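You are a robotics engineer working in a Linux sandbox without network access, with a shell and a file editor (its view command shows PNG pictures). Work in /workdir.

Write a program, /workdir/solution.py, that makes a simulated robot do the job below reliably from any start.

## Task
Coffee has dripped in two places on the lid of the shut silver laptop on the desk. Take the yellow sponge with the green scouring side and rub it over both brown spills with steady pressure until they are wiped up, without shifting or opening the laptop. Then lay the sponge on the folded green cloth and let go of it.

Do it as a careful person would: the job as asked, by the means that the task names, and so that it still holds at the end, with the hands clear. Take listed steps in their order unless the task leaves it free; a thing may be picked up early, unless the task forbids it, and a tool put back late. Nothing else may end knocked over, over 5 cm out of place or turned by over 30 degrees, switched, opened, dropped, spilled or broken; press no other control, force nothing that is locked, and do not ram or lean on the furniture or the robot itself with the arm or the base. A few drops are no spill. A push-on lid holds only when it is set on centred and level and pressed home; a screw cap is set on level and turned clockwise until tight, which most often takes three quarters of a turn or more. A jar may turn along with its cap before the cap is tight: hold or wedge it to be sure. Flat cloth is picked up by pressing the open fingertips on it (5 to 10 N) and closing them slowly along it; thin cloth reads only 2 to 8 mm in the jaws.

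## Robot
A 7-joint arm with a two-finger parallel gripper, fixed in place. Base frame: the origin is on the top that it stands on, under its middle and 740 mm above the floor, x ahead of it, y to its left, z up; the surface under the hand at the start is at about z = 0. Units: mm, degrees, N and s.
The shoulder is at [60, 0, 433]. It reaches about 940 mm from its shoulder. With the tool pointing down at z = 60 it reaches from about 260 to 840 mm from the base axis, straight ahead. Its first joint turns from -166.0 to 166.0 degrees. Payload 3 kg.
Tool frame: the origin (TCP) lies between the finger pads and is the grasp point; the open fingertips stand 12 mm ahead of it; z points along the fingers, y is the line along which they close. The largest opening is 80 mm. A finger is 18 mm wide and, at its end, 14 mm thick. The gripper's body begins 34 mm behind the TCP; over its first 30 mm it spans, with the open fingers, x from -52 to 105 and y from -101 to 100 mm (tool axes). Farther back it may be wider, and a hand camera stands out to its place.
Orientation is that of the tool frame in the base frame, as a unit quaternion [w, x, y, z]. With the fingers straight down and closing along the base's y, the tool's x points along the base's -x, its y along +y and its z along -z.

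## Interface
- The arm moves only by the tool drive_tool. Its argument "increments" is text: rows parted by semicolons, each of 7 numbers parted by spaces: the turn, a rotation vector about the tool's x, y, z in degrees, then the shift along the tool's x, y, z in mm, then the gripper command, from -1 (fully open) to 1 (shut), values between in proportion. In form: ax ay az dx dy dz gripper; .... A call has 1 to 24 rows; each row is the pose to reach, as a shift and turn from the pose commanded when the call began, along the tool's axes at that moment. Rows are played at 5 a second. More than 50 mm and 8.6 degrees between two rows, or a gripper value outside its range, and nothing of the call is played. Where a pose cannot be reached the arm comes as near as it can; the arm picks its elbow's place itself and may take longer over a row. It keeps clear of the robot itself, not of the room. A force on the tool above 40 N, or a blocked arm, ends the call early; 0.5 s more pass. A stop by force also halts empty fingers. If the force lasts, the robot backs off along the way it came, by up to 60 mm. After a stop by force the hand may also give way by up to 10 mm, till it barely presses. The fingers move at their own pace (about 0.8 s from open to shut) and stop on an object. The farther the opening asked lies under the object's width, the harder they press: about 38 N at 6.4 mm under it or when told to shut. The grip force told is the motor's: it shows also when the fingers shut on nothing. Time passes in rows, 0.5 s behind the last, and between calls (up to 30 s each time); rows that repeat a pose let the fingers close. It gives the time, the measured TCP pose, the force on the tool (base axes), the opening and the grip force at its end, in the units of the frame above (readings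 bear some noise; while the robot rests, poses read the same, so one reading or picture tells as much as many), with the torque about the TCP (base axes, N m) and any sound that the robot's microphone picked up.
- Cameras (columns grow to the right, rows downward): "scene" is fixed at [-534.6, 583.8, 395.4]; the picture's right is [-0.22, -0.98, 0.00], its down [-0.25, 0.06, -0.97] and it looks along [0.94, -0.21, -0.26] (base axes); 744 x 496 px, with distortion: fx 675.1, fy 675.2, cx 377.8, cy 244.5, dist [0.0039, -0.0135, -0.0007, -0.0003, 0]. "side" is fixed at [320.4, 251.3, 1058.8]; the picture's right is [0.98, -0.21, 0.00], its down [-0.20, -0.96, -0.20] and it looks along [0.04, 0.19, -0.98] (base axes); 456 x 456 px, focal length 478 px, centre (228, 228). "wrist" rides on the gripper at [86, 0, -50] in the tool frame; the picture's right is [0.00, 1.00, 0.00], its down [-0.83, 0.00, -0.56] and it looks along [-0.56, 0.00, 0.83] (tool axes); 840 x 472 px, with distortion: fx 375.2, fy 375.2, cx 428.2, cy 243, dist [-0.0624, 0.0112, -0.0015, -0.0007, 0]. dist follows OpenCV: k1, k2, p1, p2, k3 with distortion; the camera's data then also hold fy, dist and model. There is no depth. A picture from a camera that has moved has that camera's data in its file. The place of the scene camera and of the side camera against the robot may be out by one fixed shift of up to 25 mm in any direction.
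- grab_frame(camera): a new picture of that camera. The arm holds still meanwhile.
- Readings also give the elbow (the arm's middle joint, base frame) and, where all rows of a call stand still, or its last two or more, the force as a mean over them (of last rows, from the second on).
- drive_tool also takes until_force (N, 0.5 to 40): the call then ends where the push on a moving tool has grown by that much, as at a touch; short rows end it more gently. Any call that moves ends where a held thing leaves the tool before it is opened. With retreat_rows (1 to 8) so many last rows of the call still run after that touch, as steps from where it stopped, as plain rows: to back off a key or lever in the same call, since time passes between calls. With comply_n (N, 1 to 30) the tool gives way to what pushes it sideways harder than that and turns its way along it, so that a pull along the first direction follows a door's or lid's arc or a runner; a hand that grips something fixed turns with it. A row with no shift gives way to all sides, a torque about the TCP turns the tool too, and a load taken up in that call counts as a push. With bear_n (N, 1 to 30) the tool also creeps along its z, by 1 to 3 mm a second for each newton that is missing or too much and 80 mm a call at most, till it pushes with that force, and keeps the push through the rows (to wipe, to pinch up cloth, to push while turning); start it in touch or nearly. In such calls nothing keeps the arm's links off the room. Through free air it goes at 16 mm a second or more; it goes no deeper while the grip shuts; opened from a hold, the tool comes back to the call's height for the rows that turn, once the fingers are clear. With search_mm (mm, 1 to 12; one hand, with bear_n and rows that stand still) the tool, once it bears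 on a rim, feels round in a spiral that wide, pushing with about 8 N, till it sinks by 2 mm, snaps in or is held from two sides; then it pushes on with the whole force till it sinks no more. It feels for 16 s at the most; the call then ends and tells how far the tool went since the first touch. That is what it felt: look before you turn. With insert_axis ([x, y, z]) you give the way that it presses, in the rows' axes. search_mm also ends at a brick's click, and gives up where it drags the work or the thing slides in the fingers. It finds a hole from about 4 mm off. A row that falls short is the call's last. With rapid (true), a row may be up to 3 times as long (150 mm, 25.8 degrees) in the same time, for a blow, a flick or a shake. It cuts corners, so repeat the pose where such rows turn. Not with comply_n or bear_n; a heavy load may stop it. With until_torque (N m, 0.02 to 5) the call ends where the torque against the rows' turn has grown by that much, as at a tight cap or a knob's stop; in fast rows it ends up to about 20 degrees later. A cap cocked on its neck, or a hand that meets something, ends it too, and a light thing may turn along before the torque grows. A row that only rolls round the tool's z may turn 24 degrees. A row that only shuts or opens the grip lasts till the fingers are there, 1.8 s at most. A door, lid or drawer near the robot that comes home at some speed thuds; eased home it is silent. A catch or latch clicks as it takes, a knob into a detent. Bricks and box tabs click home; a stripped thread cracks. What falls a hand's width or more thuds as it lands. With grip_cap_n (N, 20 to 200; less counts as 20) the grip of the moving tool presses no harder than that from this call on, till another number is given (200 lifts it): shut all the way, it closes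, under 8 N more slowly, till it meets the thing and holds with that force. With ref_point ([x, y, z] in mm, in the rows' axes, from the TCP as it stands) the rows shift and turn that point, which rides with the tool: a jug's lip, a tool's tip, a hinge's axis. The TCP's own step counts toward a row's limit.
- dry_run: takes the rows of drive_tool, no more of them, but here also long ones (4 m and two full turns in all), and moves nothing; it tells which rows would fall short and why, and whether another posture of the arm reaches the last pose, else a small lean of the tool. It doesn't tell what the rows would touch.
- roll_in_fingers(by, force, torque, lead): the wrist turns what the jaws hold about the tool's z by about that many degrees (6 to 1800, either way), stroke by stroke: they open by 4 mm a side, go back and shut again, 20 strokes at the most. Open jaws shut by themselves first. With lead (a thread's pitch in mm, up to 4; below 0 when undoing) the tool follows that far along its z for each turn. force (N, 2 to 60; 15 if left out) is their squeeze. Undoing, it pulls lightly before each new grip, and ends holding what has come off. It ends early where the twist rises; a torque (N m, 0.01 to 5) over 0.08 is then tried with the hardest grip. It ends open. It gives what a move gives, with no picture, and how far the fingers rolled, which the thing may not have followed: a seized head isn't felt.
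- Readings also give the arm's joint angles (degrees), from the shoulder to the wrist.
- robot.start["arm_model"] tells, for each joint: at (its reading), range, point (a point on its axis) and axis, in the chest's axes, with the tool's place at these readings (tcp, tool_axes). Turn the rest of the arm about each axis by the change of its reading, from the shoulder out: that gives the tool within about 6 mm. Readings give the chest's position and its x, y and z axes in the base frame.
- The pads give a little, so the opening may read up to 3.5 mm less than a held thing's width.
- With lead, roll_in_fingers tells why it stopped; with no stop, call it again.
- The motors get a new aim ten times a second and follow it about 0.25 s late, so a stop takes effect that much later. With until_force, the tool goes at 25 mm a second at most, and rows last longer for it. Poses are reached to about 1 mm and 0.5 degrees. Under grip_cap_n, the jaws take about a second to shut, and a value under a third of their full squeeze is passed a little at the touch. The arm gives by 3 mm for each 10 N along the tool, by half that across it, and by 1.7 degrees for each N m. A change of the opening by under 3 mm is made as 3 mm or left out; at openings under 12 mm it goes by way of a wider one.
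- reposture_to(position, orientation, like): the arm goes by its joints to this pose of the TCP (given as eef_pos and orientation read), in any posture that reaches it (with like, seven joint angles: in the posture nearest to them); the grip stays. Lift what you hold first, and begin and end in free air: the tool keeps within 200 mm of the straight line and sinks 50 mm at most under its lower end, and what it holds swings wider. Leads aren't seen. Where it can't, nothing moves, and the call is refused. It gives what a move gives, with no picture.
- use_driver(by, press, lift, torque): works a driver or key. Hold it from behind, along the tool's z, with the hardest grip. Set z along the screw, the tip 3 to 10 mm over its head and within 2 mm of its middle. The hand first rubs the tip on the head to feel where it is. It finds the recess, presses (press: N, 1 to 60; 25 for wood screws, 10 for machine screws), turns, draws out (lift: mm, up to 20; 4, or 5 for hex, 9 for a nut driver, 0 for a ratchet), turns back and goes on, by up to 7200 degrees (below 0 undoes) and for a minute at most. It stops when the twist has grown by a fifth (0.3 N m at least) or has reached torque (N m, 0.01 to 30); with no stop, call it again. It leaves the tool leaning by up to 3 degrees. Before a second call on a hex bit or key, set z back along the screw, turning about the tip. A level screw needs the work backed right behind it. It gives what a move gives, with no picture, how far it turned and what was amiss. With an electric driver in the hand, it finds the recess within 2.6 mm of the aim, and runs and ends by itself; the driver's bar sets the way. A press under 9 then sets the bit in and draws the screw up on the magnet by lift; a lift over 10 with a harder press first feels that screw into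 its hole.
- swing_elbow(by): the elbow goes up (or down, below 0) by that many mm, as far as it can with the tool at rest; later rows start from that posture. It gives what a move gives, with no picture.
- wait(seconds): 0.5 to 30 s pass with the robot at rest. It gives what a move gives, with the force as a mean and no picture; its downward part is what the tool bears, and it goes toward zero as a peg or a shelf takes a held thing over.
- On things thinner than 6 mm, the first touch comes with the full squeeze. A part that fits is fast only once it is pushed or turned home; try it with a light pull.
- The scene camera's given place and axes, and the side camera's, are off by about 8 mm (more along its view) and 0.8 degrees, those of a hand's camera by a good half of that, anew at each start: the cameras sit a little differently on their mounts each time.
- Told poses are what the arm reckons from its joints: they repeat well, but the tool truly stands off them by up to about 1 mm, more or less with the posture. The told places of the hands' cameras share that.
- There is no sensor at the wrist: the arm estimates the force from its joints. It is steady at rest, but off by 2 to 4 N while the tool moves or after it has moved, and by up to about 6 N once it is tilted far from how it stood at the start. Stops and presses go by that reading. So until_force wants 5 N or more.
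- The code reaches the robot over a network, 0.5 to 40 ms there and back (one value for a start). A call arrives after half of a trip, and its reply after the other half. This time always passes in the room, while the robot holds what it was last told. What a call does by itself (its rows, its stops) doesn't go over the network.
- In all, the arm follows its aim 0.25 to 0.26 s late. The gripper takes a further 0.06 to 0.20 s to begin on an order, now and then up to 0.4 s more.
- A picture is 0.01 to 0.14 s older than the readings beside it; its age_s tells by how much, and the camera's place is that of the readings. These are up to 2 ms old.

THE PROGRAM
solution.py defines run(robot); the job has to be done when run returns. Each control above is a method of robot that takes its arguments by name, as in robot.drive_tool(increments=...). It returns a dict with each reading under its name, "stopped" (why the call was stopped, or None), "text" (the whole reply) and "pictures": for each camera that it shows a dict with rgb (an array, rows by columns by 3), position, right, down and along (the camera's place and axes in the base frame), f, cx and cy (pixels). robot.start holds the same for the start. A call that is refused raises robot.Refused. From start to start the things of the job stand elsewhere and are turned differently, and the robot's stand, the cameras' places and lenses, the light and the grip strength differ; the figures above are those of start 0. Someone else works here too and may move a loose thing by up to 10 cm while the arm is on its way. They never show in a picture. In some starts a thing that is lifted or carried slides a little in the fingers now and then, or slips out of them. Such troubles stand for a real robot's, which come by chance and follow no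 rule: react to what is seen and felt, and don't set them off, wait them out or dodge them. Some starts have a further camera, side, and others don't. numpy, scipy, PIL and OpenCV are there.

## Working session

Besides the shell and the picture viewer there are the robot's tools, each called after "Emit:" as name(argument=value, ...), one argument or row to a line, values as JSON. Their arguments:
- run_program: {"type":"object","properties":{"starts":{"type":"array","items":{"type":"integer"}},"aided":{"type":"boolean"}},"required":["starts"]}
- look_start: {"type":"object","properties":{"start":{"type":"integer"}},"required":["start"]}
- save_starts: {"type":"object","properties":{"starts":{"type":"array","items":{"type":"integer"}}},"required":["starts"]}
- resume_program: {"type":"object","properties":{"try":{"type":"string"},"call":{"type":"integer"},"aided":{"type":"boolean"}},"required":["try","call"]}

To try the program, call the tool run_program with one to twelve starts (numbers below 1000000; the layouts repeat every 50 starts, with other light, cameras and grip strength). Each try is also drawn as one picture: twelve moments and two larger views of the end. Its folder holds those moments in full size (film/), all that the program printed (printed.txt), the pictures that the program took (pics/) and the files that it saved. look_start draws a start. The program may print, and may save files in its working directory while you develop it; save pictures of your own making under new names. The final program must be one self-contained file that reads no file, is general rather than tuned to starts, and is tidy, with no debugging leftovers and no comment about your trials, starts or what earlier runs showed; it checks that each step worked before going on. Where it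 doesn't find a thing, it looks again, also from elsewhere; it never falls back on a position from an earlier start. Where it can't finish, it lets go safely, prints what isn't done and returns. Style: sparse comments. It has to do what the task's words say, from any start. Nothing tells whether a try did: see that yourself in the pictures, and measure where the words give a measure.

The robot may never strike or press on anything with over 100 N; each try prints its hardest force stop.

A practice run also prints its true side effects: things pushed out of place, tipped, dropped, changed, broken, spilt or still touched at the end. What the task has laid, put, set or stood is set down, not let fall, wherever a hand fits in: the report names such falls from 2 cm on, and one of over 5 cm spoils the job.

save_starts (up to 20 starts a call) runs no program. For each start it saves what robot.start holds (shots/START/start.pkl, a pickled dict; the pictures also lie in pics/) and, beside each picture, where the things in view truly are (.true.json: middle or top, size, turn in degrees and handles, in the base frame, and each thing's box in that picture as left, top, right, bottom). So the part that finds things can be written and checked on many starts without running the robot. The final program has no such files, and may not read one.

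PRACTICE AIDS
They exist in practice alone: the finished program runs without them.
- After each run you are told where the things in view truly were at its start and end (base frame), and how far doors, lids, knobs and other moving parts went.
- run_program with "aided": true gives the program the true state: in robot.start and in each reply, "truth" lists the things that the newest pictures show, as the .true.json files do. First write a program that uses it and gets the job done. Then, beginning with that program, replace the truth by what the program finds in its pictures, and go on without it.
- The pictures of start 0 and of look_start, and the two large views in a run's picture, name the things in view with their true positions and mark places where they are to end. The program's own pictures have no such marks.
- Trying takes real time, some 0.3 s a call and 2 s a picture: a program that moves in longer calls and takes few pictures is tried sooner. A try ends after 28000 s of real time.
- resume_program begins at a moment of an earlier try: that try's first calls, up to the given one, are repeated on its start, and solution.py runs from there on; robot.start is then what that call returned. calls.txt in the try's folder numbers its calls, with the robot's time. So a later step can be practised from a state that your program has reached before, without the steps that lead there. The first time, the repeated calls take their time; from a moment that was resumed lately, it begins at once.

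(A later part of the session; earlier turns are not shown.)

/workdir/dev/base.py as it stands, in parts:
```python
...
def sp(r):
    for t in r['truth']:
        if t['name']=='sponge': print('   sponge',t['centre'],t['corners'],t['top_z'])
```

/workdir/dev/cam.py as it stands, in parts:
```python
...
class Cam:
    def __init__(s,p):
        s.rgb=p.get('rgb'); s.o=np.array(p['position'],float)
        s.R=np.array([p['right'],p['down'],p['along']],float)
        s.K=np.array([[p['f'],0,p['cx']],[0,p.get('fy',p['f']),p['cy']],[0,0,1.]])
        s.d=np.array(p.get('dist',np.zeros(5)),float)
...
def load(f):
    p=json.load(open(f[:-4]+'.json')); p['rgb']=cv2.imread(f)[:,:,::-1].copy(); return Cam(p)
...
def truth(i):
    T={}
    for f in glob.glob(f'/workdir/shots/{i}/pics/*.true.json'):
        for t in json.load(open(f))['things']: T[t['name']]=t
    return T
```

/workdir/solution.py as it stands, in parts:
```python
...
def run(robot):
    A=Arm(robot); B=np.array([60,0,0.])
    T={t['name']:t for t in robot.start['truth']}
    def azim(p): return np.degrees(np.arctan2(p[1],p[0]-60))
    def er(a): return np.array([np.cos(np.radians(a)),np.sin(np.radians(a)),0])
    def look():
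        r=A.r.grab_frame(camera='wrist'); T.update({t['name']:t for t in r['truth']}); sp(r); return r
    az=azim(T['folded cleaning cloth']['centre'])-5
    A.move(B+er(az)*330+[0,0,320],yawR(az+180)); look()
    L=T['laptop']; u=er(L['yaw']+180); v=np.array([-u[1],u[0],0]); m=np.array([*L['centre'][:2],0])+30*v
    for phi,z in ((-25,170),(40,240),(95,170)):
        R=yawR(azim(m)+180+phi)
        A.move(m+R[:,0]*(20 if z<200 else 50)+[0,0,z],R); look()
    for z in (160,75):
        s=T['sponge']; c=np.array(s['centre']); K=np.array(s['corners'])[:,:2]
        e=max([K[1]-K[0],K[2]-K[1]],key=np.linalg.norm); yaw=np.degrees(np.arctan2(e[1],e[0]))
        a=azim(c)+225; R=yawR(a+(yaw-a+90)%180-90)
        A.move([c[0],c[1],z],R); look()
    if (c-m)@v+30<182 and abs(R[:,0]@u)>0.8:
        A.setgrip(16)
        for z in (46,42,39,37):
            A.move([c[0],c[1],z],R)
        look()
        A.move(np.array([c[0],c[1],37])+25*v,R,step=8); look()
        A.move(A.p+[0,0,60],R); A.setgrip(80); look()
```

View /workdir/dev/m.png

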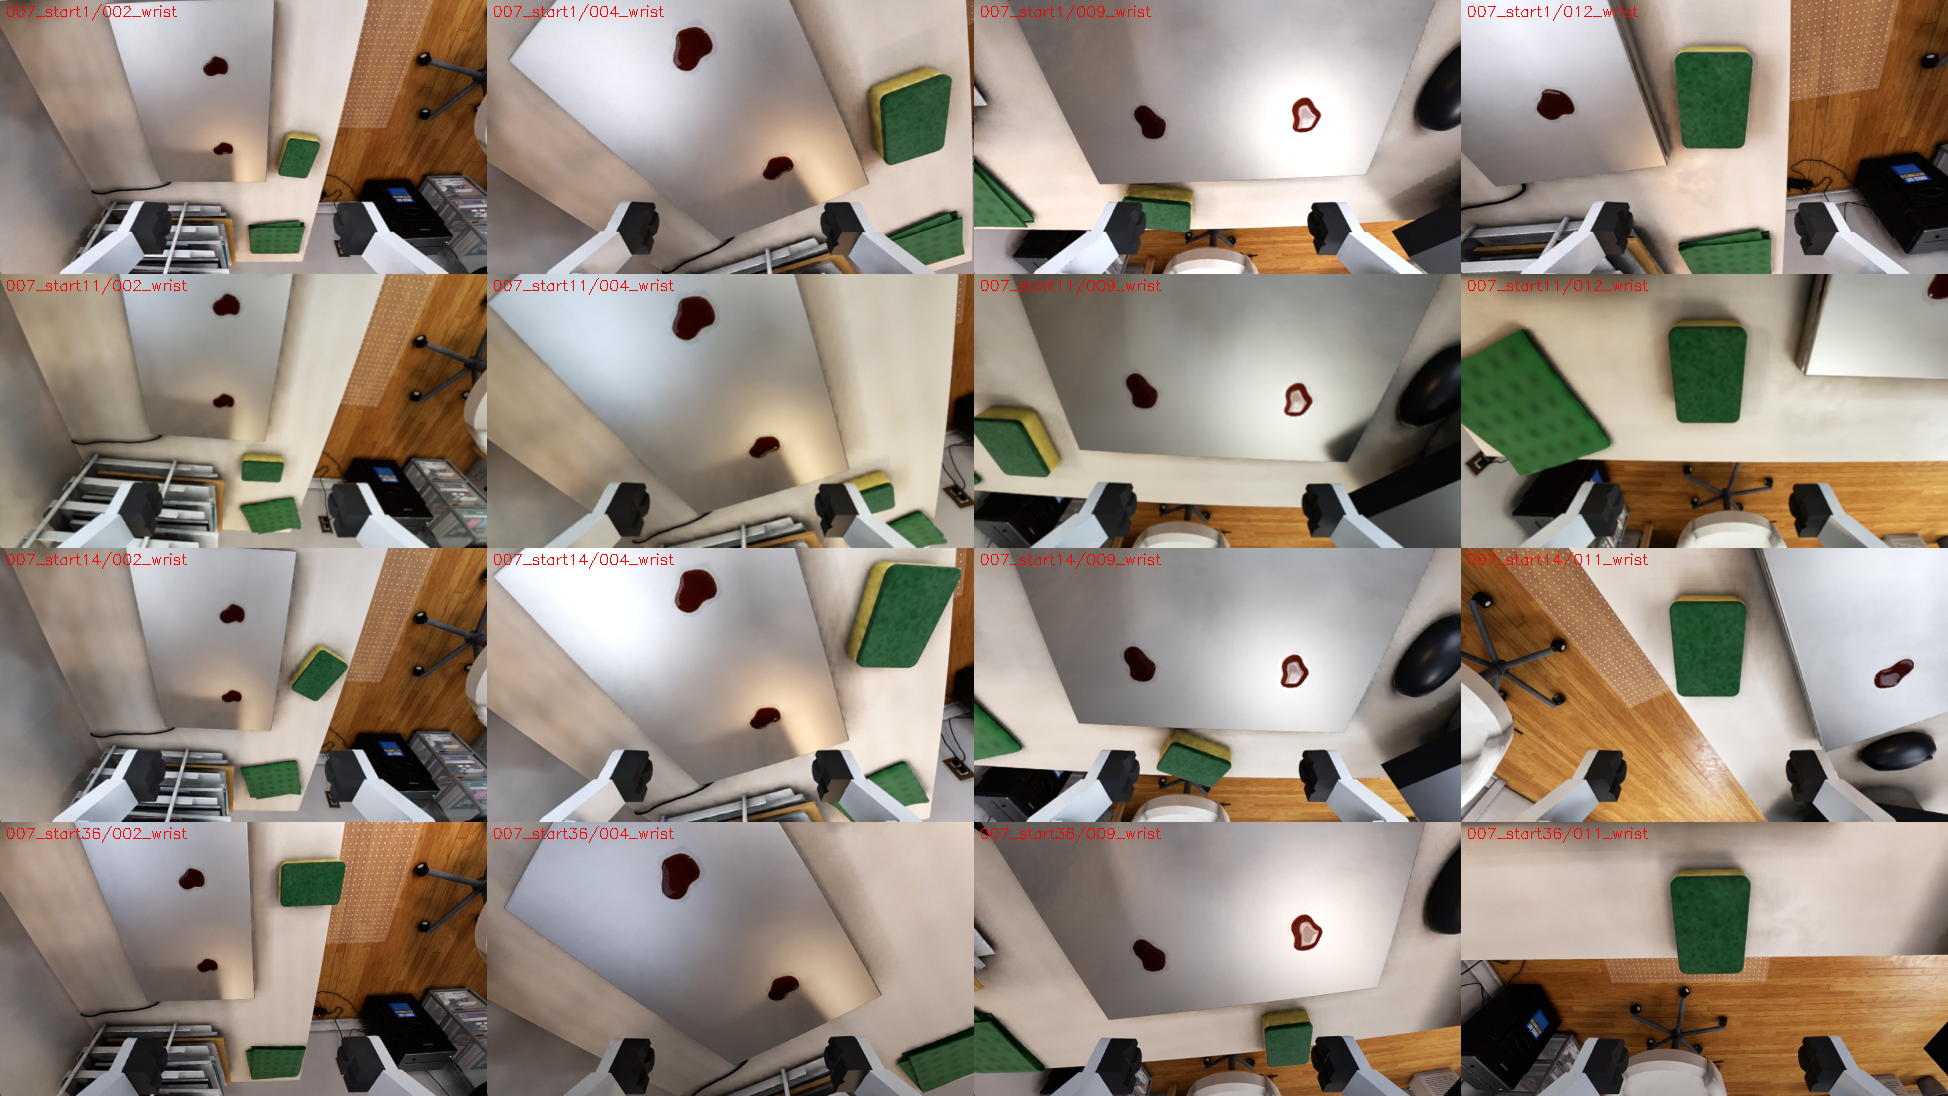

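```bash
cd /workdir/dev; cat > p1.py <<'E'
"""Wipe the coffee off the shut laptop with the sponge, then lay the sponge on the cloth.

Lengths are in mm, angles in degrees and forces in N; places are in the base frame.
"""
from dataclasses import dataclass, replace
from functools import cached_property

import cv2
import numpy as np
from scipy import ndimage
from scipy.optimize import least_squares
from scipy.spatial.transform import Rotation

UP = np.array([0.0, 0.0, 1.0])

SPONGE = np.array([96.0, 66.0, 32.0])
SCOURER = 7.0
CLOTH = np.array([158.0, 158.0, 19.0])
LAPTOP = np.array([344.0, 240.0, 28.0])
LID_Z = LAPTOP[2]

SHOULDER = np.array([60.0, 0.0, 433.0])


# ---------------------------------------------------------------- geometry

def heading(angle):
    return np.array([np.cos(np.radians(angle)), np.sin(np.radians(angle)), 0.0])


def angle_of(vector):
    return float(np.degrees(np.arctan2(vector[1], vector[0])))


def bearing(point):
    return angle_of(point[:2] - SHOULDER[:2])


def radius(point):
    return float(np.linalg.norm(point[:2] - SHOULDER[:2]))


def span(a, b):
    return float(np.linalg.norm(a[:2] - b[:2]))


def at_height(point, z):
    return np.array([point[0], point[1], z], float)


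def wrap(angle, period=360.0):
    return (angle + period / 2) % period - period / 2


def turn(axis, angle):
    return Rotation.from_rotvec(np.asarray(axis, float) * angle, degrees=True).as_matrix()


def outline(length, width, rounding=0.0):
    """Points round a rectangle with rounded corners, as (n, 3) at z = 0."""
    return np.array([[sx * (length / 2 - rounding), sy * (width / 2 - rounding), 0]
                     + rounding * heading(90 * k + a)
                     for k, (sx, sy) in enumerate(((1, 1), (-1, 1), (-1, -1), (1, -1)))
                     for a in (0, 45, 90)])


@dataclass
class Box:
    """A thing's middle, its size along its own axes, and those axes as columns."""
    centre: np.ndarray
    size: np.ndarray
    axes: np.ndarray
    score: float = 0.0

    @property
    def yaw(self):
        return angle_of(self.axes[:, 0])

    def points(self, local):
        return self.centre + local @ self.axes.T

    def gap(self, points):
        """Level distance of each point from the footprint, negative inside."""
        over = np.abs((np.atleast_2d(points) - self.centre) @ self.axes)[:, :2] - self.size[:2] / 2
        return np.linalg.norm(np.maximum(over, 0), axis=1) + np.minimum(over.max(axis=1), 0)


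def climb(score, start, steps, halvings):
    """Maximise score by a pattern search; return the best arguments and their score."""
    best, steps = np.array(start, float), np.array(steps, float)
    top = score(best)
    for _ in range(halvings):
        for _ in range(12):
            before = top
            for step in np.concatenate([np.diag(steps), -np.diag(steps)]):
                if step.any() and (value := score(best + step)) > top:
                    best, top = best + step, value
            if top == before:
                break
        steps /= 2
    return best, top


# ---------------------------------------------------------------- pictures

class View:
    """A picture with its camera; mount is a correction (shift, turn) in the camera's axes."""

    def __init__(self, picture, mount=np.zeros(6), hidden=()):
        self.picture, self.hidden = picture, hidden
        self.rgb = np.ascontiguousarray(picture["rgb"], np.uint8)
        told = np.array([picture[k] for k in ("right", "down", "along")], float)
        self.origin = np.array(picture["position"], float) + mount[:3] @ told
        self.axes = turn(mount[3:], 1.0) @ told
        self.lens = np.array([[picture["f"], 0, picture["cx"]],
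                              [0, picture.get("fy", picture["f"]), picture["cy"]], [0, 0, 1]], float)
        self.dist = np.array(picture.get("dist", np.zeros(5)), float)

    def project(self, points):
        local = (points - self.origin) @ self.axes.T
        x, y = np.moveaxis(local[..., :2] / np.maximum(local[..., 2:], 1.0), -1, 0)
        r2 = np.minimum(x * x + y * y, 2.5)
        k1, k2, p1, p2, k3 = self.dist
        gain = 1 + r2 * (k1 + r2 * (k2 + r2 * k3))
        bent = np.stack([x * gain + 2 * p1 * x * y + p2 * (r2 + 2 * x * x),
                         y * gain + 2 * p2 * x * y + p1 * (r2 + 2 * y * y)], axis=-1)
        return np.clip(bent * np.diag(self.lens)[:2] + self.lens[:2, 2], -4000, 4000)

    def locate(self, pixel, z):
        """Where a pixel's ray meets the level z, or None if it runs too flat."""
        flat = cv2.undistortPoints(np.array(pixel, float).reshape(1, 1, 2), self.lens, self.dist)
        ray = np.append(flat.ravel(), 1.0) @ self.axes
        return self.origin + ray * (z - self.origin[2]) / ray[2] if ray[2] < -0.1 else None

    def plan(self, centre, half, pitch=1.0):
        """The level through centre seen from above: colours, validity and each cell's place."""
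        ticks = np.arange(-half, half + pitch / 2, pitch)
        places = centre + np.stack([*np.meshgrid(ticks, ticks), np.zeros((len(ticks),) * 2)], axis=-1)
        pixels = self.project(places).astype(np.float32)
        colours = cv2.remap(self.rgb, pixels, None, cv2.INTER_LINEAR, borderMode=cv2.BORDER_REPLICATE)
        return colours, cv2.remap(self.clear, pixels, None, cv2.INTER_NEAREST) > 0, places

    @cached_property
    def clear(self):
        """1 where neither the fingers nor a held thing can be in the way."""
        mask = np.ones(self.rgb.shape[:2], np.uint8)
        for points in self.hidden:
            cv2.fillConvexPoly(mask, cv2.convexHull(self.project(points).astype(np.int32)), 0)
        return mask

    @cached_property
    def classes(self):
        """Maps from -1 to 1 of how green and how yellow each pixel is, the colour cast removed."""
        logs = np.log(cv2.GaussianBlur(self.rgb.astype(np.float32), (0, 0), 0.8) + 8)
        over_red, over_blue = logs[..., 1] - logs[..., 0], logs[..., 1] - logs[..., 2]
        grey = (np.abs(over_red) < 0.22) & (np.abs(over_blue) < 0.3) & (logs[..., 1] > 4.3)
        if grey.sum() > 1000:
            over_red = over_red - np.median(over_red[grey])
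            over_blue = over_blue - np.median(over_blue[grey])
        green = np.minimum(over_red - 0.14, over_blue - 0.04) / 0.08
        yellow = np.minimum.reduce([over_blue - 0.3, over_red + 0.33 * over_blue, 0.17 - over_red]) / 0.06
        return {name: np.clip(value, -1, 1).astype(np.float32) * self.clear
                for name, value in (("green", green), ("yellow", yellow))}

    def blobs(self, mask, z, least, most):
        """Middles of the mask's patches that lie in reach and cover least to most mm2."""
        mask = cv2.morphologyEx(mask.astype(np.uint8), cv2.MORPH_OPEN, np.ones((2, 2), np.uint8))
        _, _, stats, middles = cv2.connectedComponentsWithStats(mask)
        found = []
        for pixels, middle in zip(stats[1:, cv2.CC_STAT_AREA], middles[1:]):
            place = self.locate(middle, z) if pixels >= 20 else None
            if place is not None and 150 < radius(place) < 1100:
                area = pixels * (np.linalg.norm(place - self.origin) / self.lens[0, 0]) ** 2
                if least < area < most:
                    found.append((area, place))
        return [place for _, place in sorted(found, key=lambda item: -item[0])[:5]]


# ---------------------------------------------------------------- sponge and cloth

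def slab(size, rounding, low, high):
    rim = outline(size[0], size[1], rounding)
    return np.concatenate([rim + low * UP, rim + high * UP])


SPLIT = SPONGE[2] / 2 - SCOURER
SPONGE_FOAM = slab(SPONGE - 1, 8, -SPONGE[2] / 2 + 1, SPLIT)
SPONGE_PAD = slab(SPONGE - 1, 8, SPLIT, SPONGE[2] / 2 - 1)
CLOTH_BODY = slab(CLOTH, 6, -CLOTH[2] / 2, CLOTH[2] / 2)
RESTS = ((np.eye(3), SPONGE[2]), (turn([1, 0, 0], 180), SPONGE[2]), (turn([1, 0, 0], 90), SPONGE[1]))


def paint(view, layers):
    """For (points, map) layers from back to front: the sum of each map over what shows of it,
    and the number of those pixels."""
    hulls = [cv2.convexHull((view.project(points) * 8).astype(np.int32)) for points, _ in layers]
    corners = np.concatenate(hulls).reshape(-1, 2) // 8
    limit = view.rgb.shape[1::-1]
    (left, top), (right, bottom) = np.clip([corners.min(axis=0), corners.max(axis=0) + 2], 0, limit)
    if right <= left or bottom <= top:
        return np.zeros(len(layers)), np.zeros(len(layers))
    labels = np.zeros((bottom - top, right - left), np.uint8)
    for k, hull in enumerate(hulls):
        cv2.fillConvexPoly(labels, hull - np.int32([8 * left, 8 * top]), k + 1, shift=3)
    masks = [cv2.compare(labels, k + 1, cv2.CMP_EQ) & view.clear[top:bottom, left:right]
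             for k in range(len(layers))]
    counts = np.array([cv2.countNonZero(mask) for mask in masks], float)
    means = [cv2.mean(values[top:bottom, left:right], mask)[0] for (_, values), mask in zip(layers, masks)]
    return counts * means, counts


def sponge_match(view, box):
    """Sums and pixel counts for the yellow and the green part of a sponge at this pose."""
    layers = [(box.points(SPONGE_FOAM), view.classes["yellow"]), (box.points(SPONGE_PAD), view.classes["green"])]
    order = 1 if (view.origin - box.centre) @ box.axes[:, 2] > SPLIT else -1
    sums, counts = paint(view, layers[::order])
    return sums[::order], counts[::order]


def fit_sponge(view, box, steps, halvings):
    """Refine a sponge's pose: shifts along and turns about the base axes."""
    def moved(change):
        return replace(box, centre=box.centre + change[:3], axes=turn(change[3:], 1.0) @ box.axes)

    change, score = climb(lambda c: sponge_match(view, moved(c))[0] @ [2.0, 1.0], np.zeros(6), steps, halvings)
    return replace(moved(change), score=score)


def is_sponge(view, box):
    sums, counts = sponge_match(view, box)
    return counts.min() > 0.015 * counts.sum() > 2 and (sums > 0.25 * counts).all() and sums.sum() > 0.6 * counts.sum()


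def find_sponge(view, levels=(0.0, LID_Z), rests=RESTS):
    green, yellow = (view.classes[name] > 0 for name in ("green", "yellow"))
    labels, _ = ndimage.label(yellow)
    touching = np.unique(labels[yellow & ndimage.binary_dilation(green, iterations=4)])
    seeds = view.blobs(np.isin(labels, touching), 25, 60, 11000) + view.blobs(green, 35, 600, 11000)
    seeds = [s for k, s in enumerate(seeds) if all(span(s, other) > 25 for other in seeds[:k])]
    rough = []
    for seed in seeds:
        for rest, height in rests:
            yaws = range(0, 180 if height == SPONGE[2] else 360, 60)
            for level in levels:
                middle = view.locate(view.project(seed), level + height / 2)
                rough += [fit_sponge(view, Box(middle, SPONGE, turn(UP, yaw) @ rest), [20, 20, 0, 0, 0, 20], 2)
                          for yaw in yaws]
    rough.sort(key=lambda box: -box.score)
    fine = [fit_sponge(view, box, [4, 4, 0, 0, 0, 4], 4) for box in rough[:8]]
    return max((box for box in fine if is_sponge(view, box)), key=lambda box: box.score, default=None)


def find_cloth(view, sponge=None, near=None):
    green = view.classes["green"].copy()
    if sponge is not None:
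        hull = cv2.convexHull(view.project(sponge.points(slab(SPONGE + 6, 0, -18, 18))).astype(np.int32))
        cv2.fillConvexPoly(green, hull, 0.0)

    def posed(pose):
        return Box(at_height(pose, CLOTH[2] / 2), CLOTH, turn(UP, pose[2]))

    def match(pose):
        return paint(view, [(posed(pose).points(CLOTH_BODY), green)])

    def score(pose):
        return match(pose)[0][0]

    starts = [(*seed[:2], yaw) for seed in view.blobs(green > 0, CLOTH[2], 2000, 40000) for yaw in (0, 30, 60)]
    if near is not None:
        starts.append((*near.centre[:2], near.yaw))
    fits = [climb(score, start, [16, 16, 10], 5) for start in starts]
    if not fits:
        return None
    pose, total = max(fits, key=lambda fit: fit[1])
    return replace(posed(pose), score=total) if total > 0.6 * match(pose)[1][0] > 100 else None


# ---------------------------------------------------------------- laptop and spills

def redness(colours):
    logs = np.log(colours.astype(np.float32) + 8)
    return logs[..., 0] - logs[..., 1]


def find_spills(view, centre, half):
    """Middles of the dark brown puddles that lie on a plain, pale ground, the likeliest first."""
    colours, valid, places = view.plan(at_height(centre, LID_Z + 1), half)
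    colours = cv2.GaussianBlur(colours, (0, 0), 0.8)
    ground = cv2.medianBlur(colours, 91)
    red = redness(colours) - redness(ground)
    light = np.log(colours[..., 1] + 8.0) - np.log(ground[..., 1] + 8.0)
    mask = ndimage.binary_fill_holes(ndimage.binary_closing((light < -0.5) & (red > 0.08), iterations=2))
    labels, _ = ndimage.label(mask)
    found = []
    for k, cut in enumerate(ndimage.find_objects(labels), 1):
        cut = tuple(slice(max(part.start - 16, 0), part.stop + 16) for part in cut)
        blob = labels[cut] == k
        if not 150 < blob.sum() < 4000:
            continue
        away = ndimage.distance_transform_edt(~blob)
        ring = (away > 5) & (away < 14)
        strength = np.percentile(red[cut][blob], 80)
        plain = np.abs(light[cut][ring]) < 0.3
        if (valid[cut][away < 4].all() and strength > 0.25 and plain.mean() > 0.9
                and np.median(redness(colours[cut])[ring]) < 0.3):
            found.append((strength * blob.sum(), places[cut][blob].mean(axis=0)))
    return [place for _, place in sorted(found, key=lambda item: -item[0])]


def calibrate(sightings, spills):
    """The wrist camera's mount and the spills' places from (picture, spill index, pixel) sightings."""
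    def places(values):
        return [at_height(xy, LID_Z + 1) for xy in values[6:].reshape(-1, 2)]

    def misfit(values):
        points = places(values)
        seen = [View(picture, values[:6]).project(points[k]) - pixel for picture, k, pixel in sightings]
        return np.concatenate([*seen, values[:6] / [5, 5, 8, 0.5, 0.5, 0.5]])

    start = np.concatenate([np.zeros(6), *[spill[:2] for spill in spills]])
    result = least_squares(misfit, start, loss="soft_l1", f_scale=2.0)
    return result.x[:6], places(result.x), float(np.abs(result.fun[:-6]).max())


def find_lid(views, spills, pitch=2.0):
    """The laptop as the rectangle round the spills whose sides run along the most edges."""
    middle = at_height(np.mean(spills, axis=0), LID_Z)
    half, angles = 400, np.radians(np.arange(0, 180, 5))
    edges = np.zeros((len(angles), int(2 * half / pitch) + 1, int(2 * half / pitch) + 1), np.float32)
    seen = np.zeros(edges.shape[1:], np.float32)
    for view in views:
        colours, valid, _ = view.plan(middle, half, pitch)
        logs = cv2.GaussianBlur(np.log(colours.astype(np.float32) + 8), (0, 0), 0.7)
        dx, dy = (cv2.Sobel(logs, cv2.CV_32F, *order) / 8 for order in ((1, 0), (0, 1)))
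        valid = ndimage.binary_erosion(valid, iterations=2)
        seen += valid
        for k, a in enumerate(angles):
            across = np.abs(dx * np.cos(a) + dy * np.sin(a)).max(axis=2)
            along = np.abs(dy * np.cos(a) - dx * np.sin(a)).max(axis=2)
            edges[k] += valid * np.sqrt(np.clip(across - 2 * along, 0, 0.08))
    edges /= seen + 0.5
    ticks = np.linspace(-0.48, 0.48, 40)[:, None]

    def scores(centres, yaw):
        axes = turn(UP, yaw)[:2, :2].T
        total = 0.0
        for k in (0, 1):
            side = ticks * LAPTOP[1 - k] * axes[1 - k]
            offsets = np.concatenate([side + sign * LAPTOP[k] / 2 * axes[k] for sign in (-1, 1)])
            cells = ((centres[:, None] + offsets - middle[:2] + half) / pitch).astype(np.float32)
            layer = edges[round((yaw + 90 * k) / 5) % len(angles)]
            total = total + cv2.remap(layer, cells, None, cv2.INTER_LINEAR).mean(axis=1)
        return total

    candidates = []
    for yaw in np.arange(0, 180, 1.5):
        axes = turn(UP, yaw)[:2, :2].T
        local = np.array(spills)[:, :2] @ axes.T
        low, high = local.max(axis=0) - LAPTOP[:2] / 2 + 10, local.min(axis=0) + LAPTOP[:2] / 2 - 10
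        if (high > low).all():
            centres = np.mgrid[low[0]:high[0]:3, low[1]:high[1]:3].reshape(2, -1).T @ axes
            values = scores(centres, yaw)
            candidates.append((values.max(), (*centres[values.argmax()], yaw)))
    fits = [climb(lambda p: scores(p[None, :2], p[2])[0], start, [2, 2, 0.6], 3)
            for _, start in sorted(candidates, reverse=True)[:5]]
    if not fits:
        return None
    pose, score = max(fits, key=lambda fit: fit[1])
    return Box(at_height(pose, LID_Z / 2), LAPTOP, turn(UP, pose[2]), score)
E
cat > t1.py <<'E'
import sys,time,json,glob,re
from p1 import *
import cam
np.set_printoptions(precision=1,suppress=True,linewidth=200)
def pic(f):
    p=json.load(open(f[:-4]+'.json')); p['rgb']=cv2.imread(f)[:,:,::-1].copy(); return p
def tool(p):
    y=np.array(p['right']); al=np.array(p['along']); dn=np.array(p['down'])
    x=-0.83*dn-0.56*al; z=-0.56*dn+0.83*al
    R=np.column_stack([x/np.linalg.norm(x),y,z/np.linalg.norm(z)]); return np.array(p['position'])-R@[86,0,-51],R
def hid(p,w=80,held=False):
    t,R=tool(p)
    H=[t+np.array([[x,s*y,z] for x in(-14,16) for y,z in ((w/2-7,16),(w/2+22,16),(w/2-7,-40),(w/2+45,-40))])@R.T for s in(-1,1)]
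    if held: H.append(t+slab([112,78],0,-10,34)@R.T)
    return H
def draw(v,im,pts,col):
    cv2.polylines(im,[cv2.convexHull(v.project(pts).astype(np.int32))],True,col,1)
def spyaw(t):
    K=np.array(t['corners'])[:,:2]; return angle_of(max([K[1]-K[0]+K[2]-K[3],K[2]-K[1]+K[3]-K[0]],key=np.linalg.norm))
if __name__=='__main__':
  ims=[]
  for d in sorted(glob.glob('../runs/007_*')):
    i=int(d.split('start')[1]); T=cam.truth(i)
    P=[pic(f) for f in sorted(glob.glob(d+'/pics/*wrist.png'))][1:7]
    t0=time.time()
    v=View(P[0],hidden=hid(P[0])); sp=find_spills(v,v.locate([420,200],28),380)
    S=[]; n=[]
    for p in P[:4]:
        v=View(p,hidden=hid(p)); f=find_spills(v,np.mean(sp[:2],0),200); n.append(len(f))
        for k,s in enumerate(sp[:2]):
            for g in f:
                if span(g,s)<30: S.append((p,k,v.project(g)))
    m,sp2,res=calibrate(S,sp[:2]); t1=time.time()
    V=[View(p,m,hid(p)) for p in P]
    L=find_lid(V[:4],sp2); t2=time.time()
    print(i,len(sp),n,'mount',m,'res %.1f'%res,'lid',L.centre[:2],'%.1f %.2f'%(L.yaw,L.score),'spills',[(s-L.centre)@L.axes[:,:2] for s in sp2],'t %.1f %.1f'%(t1-t0,t2-t1))
    o=[]
    for k in (0,4,5):
        t0=time.time(); s=find_sponge(V[k]); 
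        o.append('None' if s is None else '%s %.1f (%.1fs)'%(s.centre-T['sponge']['centre'],wrap(s.yaw-spyaw(T['sponge']),180),time.time()-t0))
        if k==0:
            c=find_cloth(V[0],s); tc=T['folded cleaning cloth']; o.append('cloth %s %.0f'%(c.centre-tc['centre'],wrap(c.yaw-tc['yaw'],90)) if c else 'nocloth')
        if k<5:
            im=V[k].rgb[:,:,::-1].copy()
            if s: draw(V[k],im,s.points(SPONGE_PAD),(255,0,255)); draw(V[k],im,s.points(SPONGE_FOAM),(255,0,0))
            if c: draw(V[k],im,c.points(CLOTH_BODY),(0,0,255))
            draw(V[k],im,L.points(outline(*LAPTOP[:2])+14*UP),(0,255,255)); im[V[k].clear==0]//=2
            ims.append(im)
    print('     ',*o)
  cv2.imwrite('m.png',np.vstack([np.hstack(ims[k:k+2]) for k in (0,2,4)]))
E
python3 t1.py
```

```text
1 2 [2, 2, 2, 2] mount [-1.6  3.3 -2.5 -0.2  0.4  0. ] res 0.3 lid [420.3 231.3] 45.0 0.34 spills [array([-80.3,  34. ]), array([79.1, 34.4])] t 0.6 5.2
      [0.6 3.2 0. ] 0.5 (1.1s) cloth [ 3.   9.3 -0.5] 4 [0.7 1.  0. ] 0.5 (2.3s) [0.8 1.2 0. ] 0.0 (1.7s)
11 2 [2, 3, 2, 2] mount [ 0.7  0.6  0.2 -0.1 -0.3  0.1] res 0.8 lid [349.4 231.7] 45.1 0.34 spills [array([-79.7,  33.9]), array([79.6, 33.1])] t 0.5 5.2
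      [3.3 3.6 0. ] 1.0 (0.5s) cloth [ 4.3  3.9 -0.5] -2 [-1.1  1.8  0. ] 0.0 (1.2s) [-1.   1.6  0. ] 0.0 (2.2s)
12 2 [2, 2, 2, 2] mount [-2.9  2.   8.1  0.3 -0.1 -0. ] res 0.3 lid [348.2 231.9] 44.5 0.35 spills [array([-80.2,  32.5]), array([79.8, 33.3])] t 0.5 5.4
      [-0.8  2.4  0. ] 0.4 (0.6s) cloth [ 4.5  2.5 -0.5] 2 [0.5 1.3 0. ] -0.1 (1.1s) [0.6 1.6 0. ] 0.4 (1.5s)
14 2 [2, 2, 2, 2] mount [ 1.4  1.9 -3.1  0.1 -0.1 -0. ] res 0.3 lid [386.  266.6] 44.7 0.34 spills [array([78.9, 35. ]), array([-80.4,  34.2])] t 0.4 4.7
      [1.9 2.7 0. ] 0.3 (0.6s) cloth [ 2.9  3.  -0.5] -0 [-1.4 -0.4  0. ] -0.2 (0.7s) [-0.9 -0.2  0. ] -0.2 (1.3s)
16 2 [2, 2, 2, 2] mount [ 4.   5.4  1.6 -0.1 -0.3 -0.1] res 0.4 lid [ 461.4 -128.6] -0.4 0.34 spills [array([-81. ,  27.7]), array([78.8, 30.1])] t 0.4 4.5
      [0.7 0.8 0. ] 0.8 (0.7s) cloth [ 3.2  1.2 -0.5] 1 [1.2 1.1 0. ] 0.8 (0.9s) [1.7 1.2 0. ] 0.3 (1.6s)
18 2 [3, 2, 2, 2] mount [-0.8 -1.7 -2.6 -0.1 -0.  -0. ] res 0.3 lid [385.8 266.2] 45.2 0.36 spills [array([79.1, 34.2]), array([-80.3,  34.1])] t 0.6 4.9
      [1.5 3.1 0. ] -0.4 (0.7s) cloth [ 2.7  1.9 -0.5] -0 [-0.1  1.   0. ] -0.4 (1.1s) None
2 2 [2, 2, 2, 2] mount [ 0.1  4.3  6.3 -0.  -0.1  0. ] res 0.4 lid [381.4 199.2] 44.4 0.35 spills [array([-80.8,  27.9]), array([79.4, 29.6])] t 0.4 4.6
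      [0.9 2.3 0. ] 0.3 (0.6s) cloth [ 2.5  1.2 -0.5] 2 [-0.3  0.7  0. ] 0.3 (0.8s) [-0.1  0.9  0. ] 0.3 (1.5s)
22 2 [3, 2, 2, 2] mount [-0.   2.2  4.6 -0.3  0.2 -0.2] res 0.5 lid [419.  230.4] 44.6 0.35 spills [array([80.2, 34.2]), array([-79.6,  33.3])] t 0.4 4.3
      [0.6 3.2 0. ] 0.0 (0.8s) cloth [ 6.6  3.  -0.5] 2 [0.3 0.7 0. ] 0.0 (1.5s) [0.3 0.2 0. ] 0.0 (1.6s)
36 2 [2, 2, 2, 2] mount [-1.1 -1.3  1.9  0.2  0.  -0. ] res 0.3 lid [ 459.7 -133.4] 180.0 0.37 spills [array([ 80.1, -33.2]), array([-79.8, -34.5])] t 0.4 4.4
      [-0.7  0.8  0. ] 0.5 (0.7s) cloth [ 0.   4.8 -0.5] 4 [-0.9  0.9  0. ] -0.0 (1.0s) [-1.2  1.3  0. ] 0.5 (1.5s)
5 2 [2, 2, 2, 2] mount [ 5.7  4.1 -1.8  0.1 -0.1  0.1] res 0.5 lid [420.4 232.2] 44.5 0.37 spills [array([79.6, 34. ]), array([-81. ,  32.5])] t 0.4 4.7
      [0.6 3.8 0. ] 0.7 (0.7s) cloth [ 1.   3.  -0.5] 3 [0.8 0.4 0. ] 0.2 (1.5s) [0.9 0.9 0. ] 0.2 (1.9s)
6 2 [2, 3, 2, 2] mount [ 3.5 -1.8 -3.3 -0.1  0.1  0.1] res 0.4 lid [348.6 231.2] 44.9 0.35 spills [array([-79.6,  33.7]), array([80. , 34.3])] t 0.5 4.2
      [0.5 4.2 0. ] 0.2 (0.6s) cloth [-0.8  5.3 -0.5] 4 [0.5 1.5 0. ] -0.3 (1.2s) [-0.3  1.8 -0. ] 0.2 (1.5s)
9 2 [3, 2, 2, 2] mount [ 0.1 -0.5 -1.5  0.3  0.   0.1] res 0.4 lid [420.1 230.8] 45.0 0.34 spills [array([-80.3,  33.9]), array([79.1, 34.6])] t 0.4 4.4
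      [-1.   0.6  0. ] -0.5 (1.0s) cloth [-1.6  2.5 -0.5] 4 [-0.1  0.7  0. ] 1.0 (1.4s) [0.3 1.3 0. ] 0.0 (2.0s)
```

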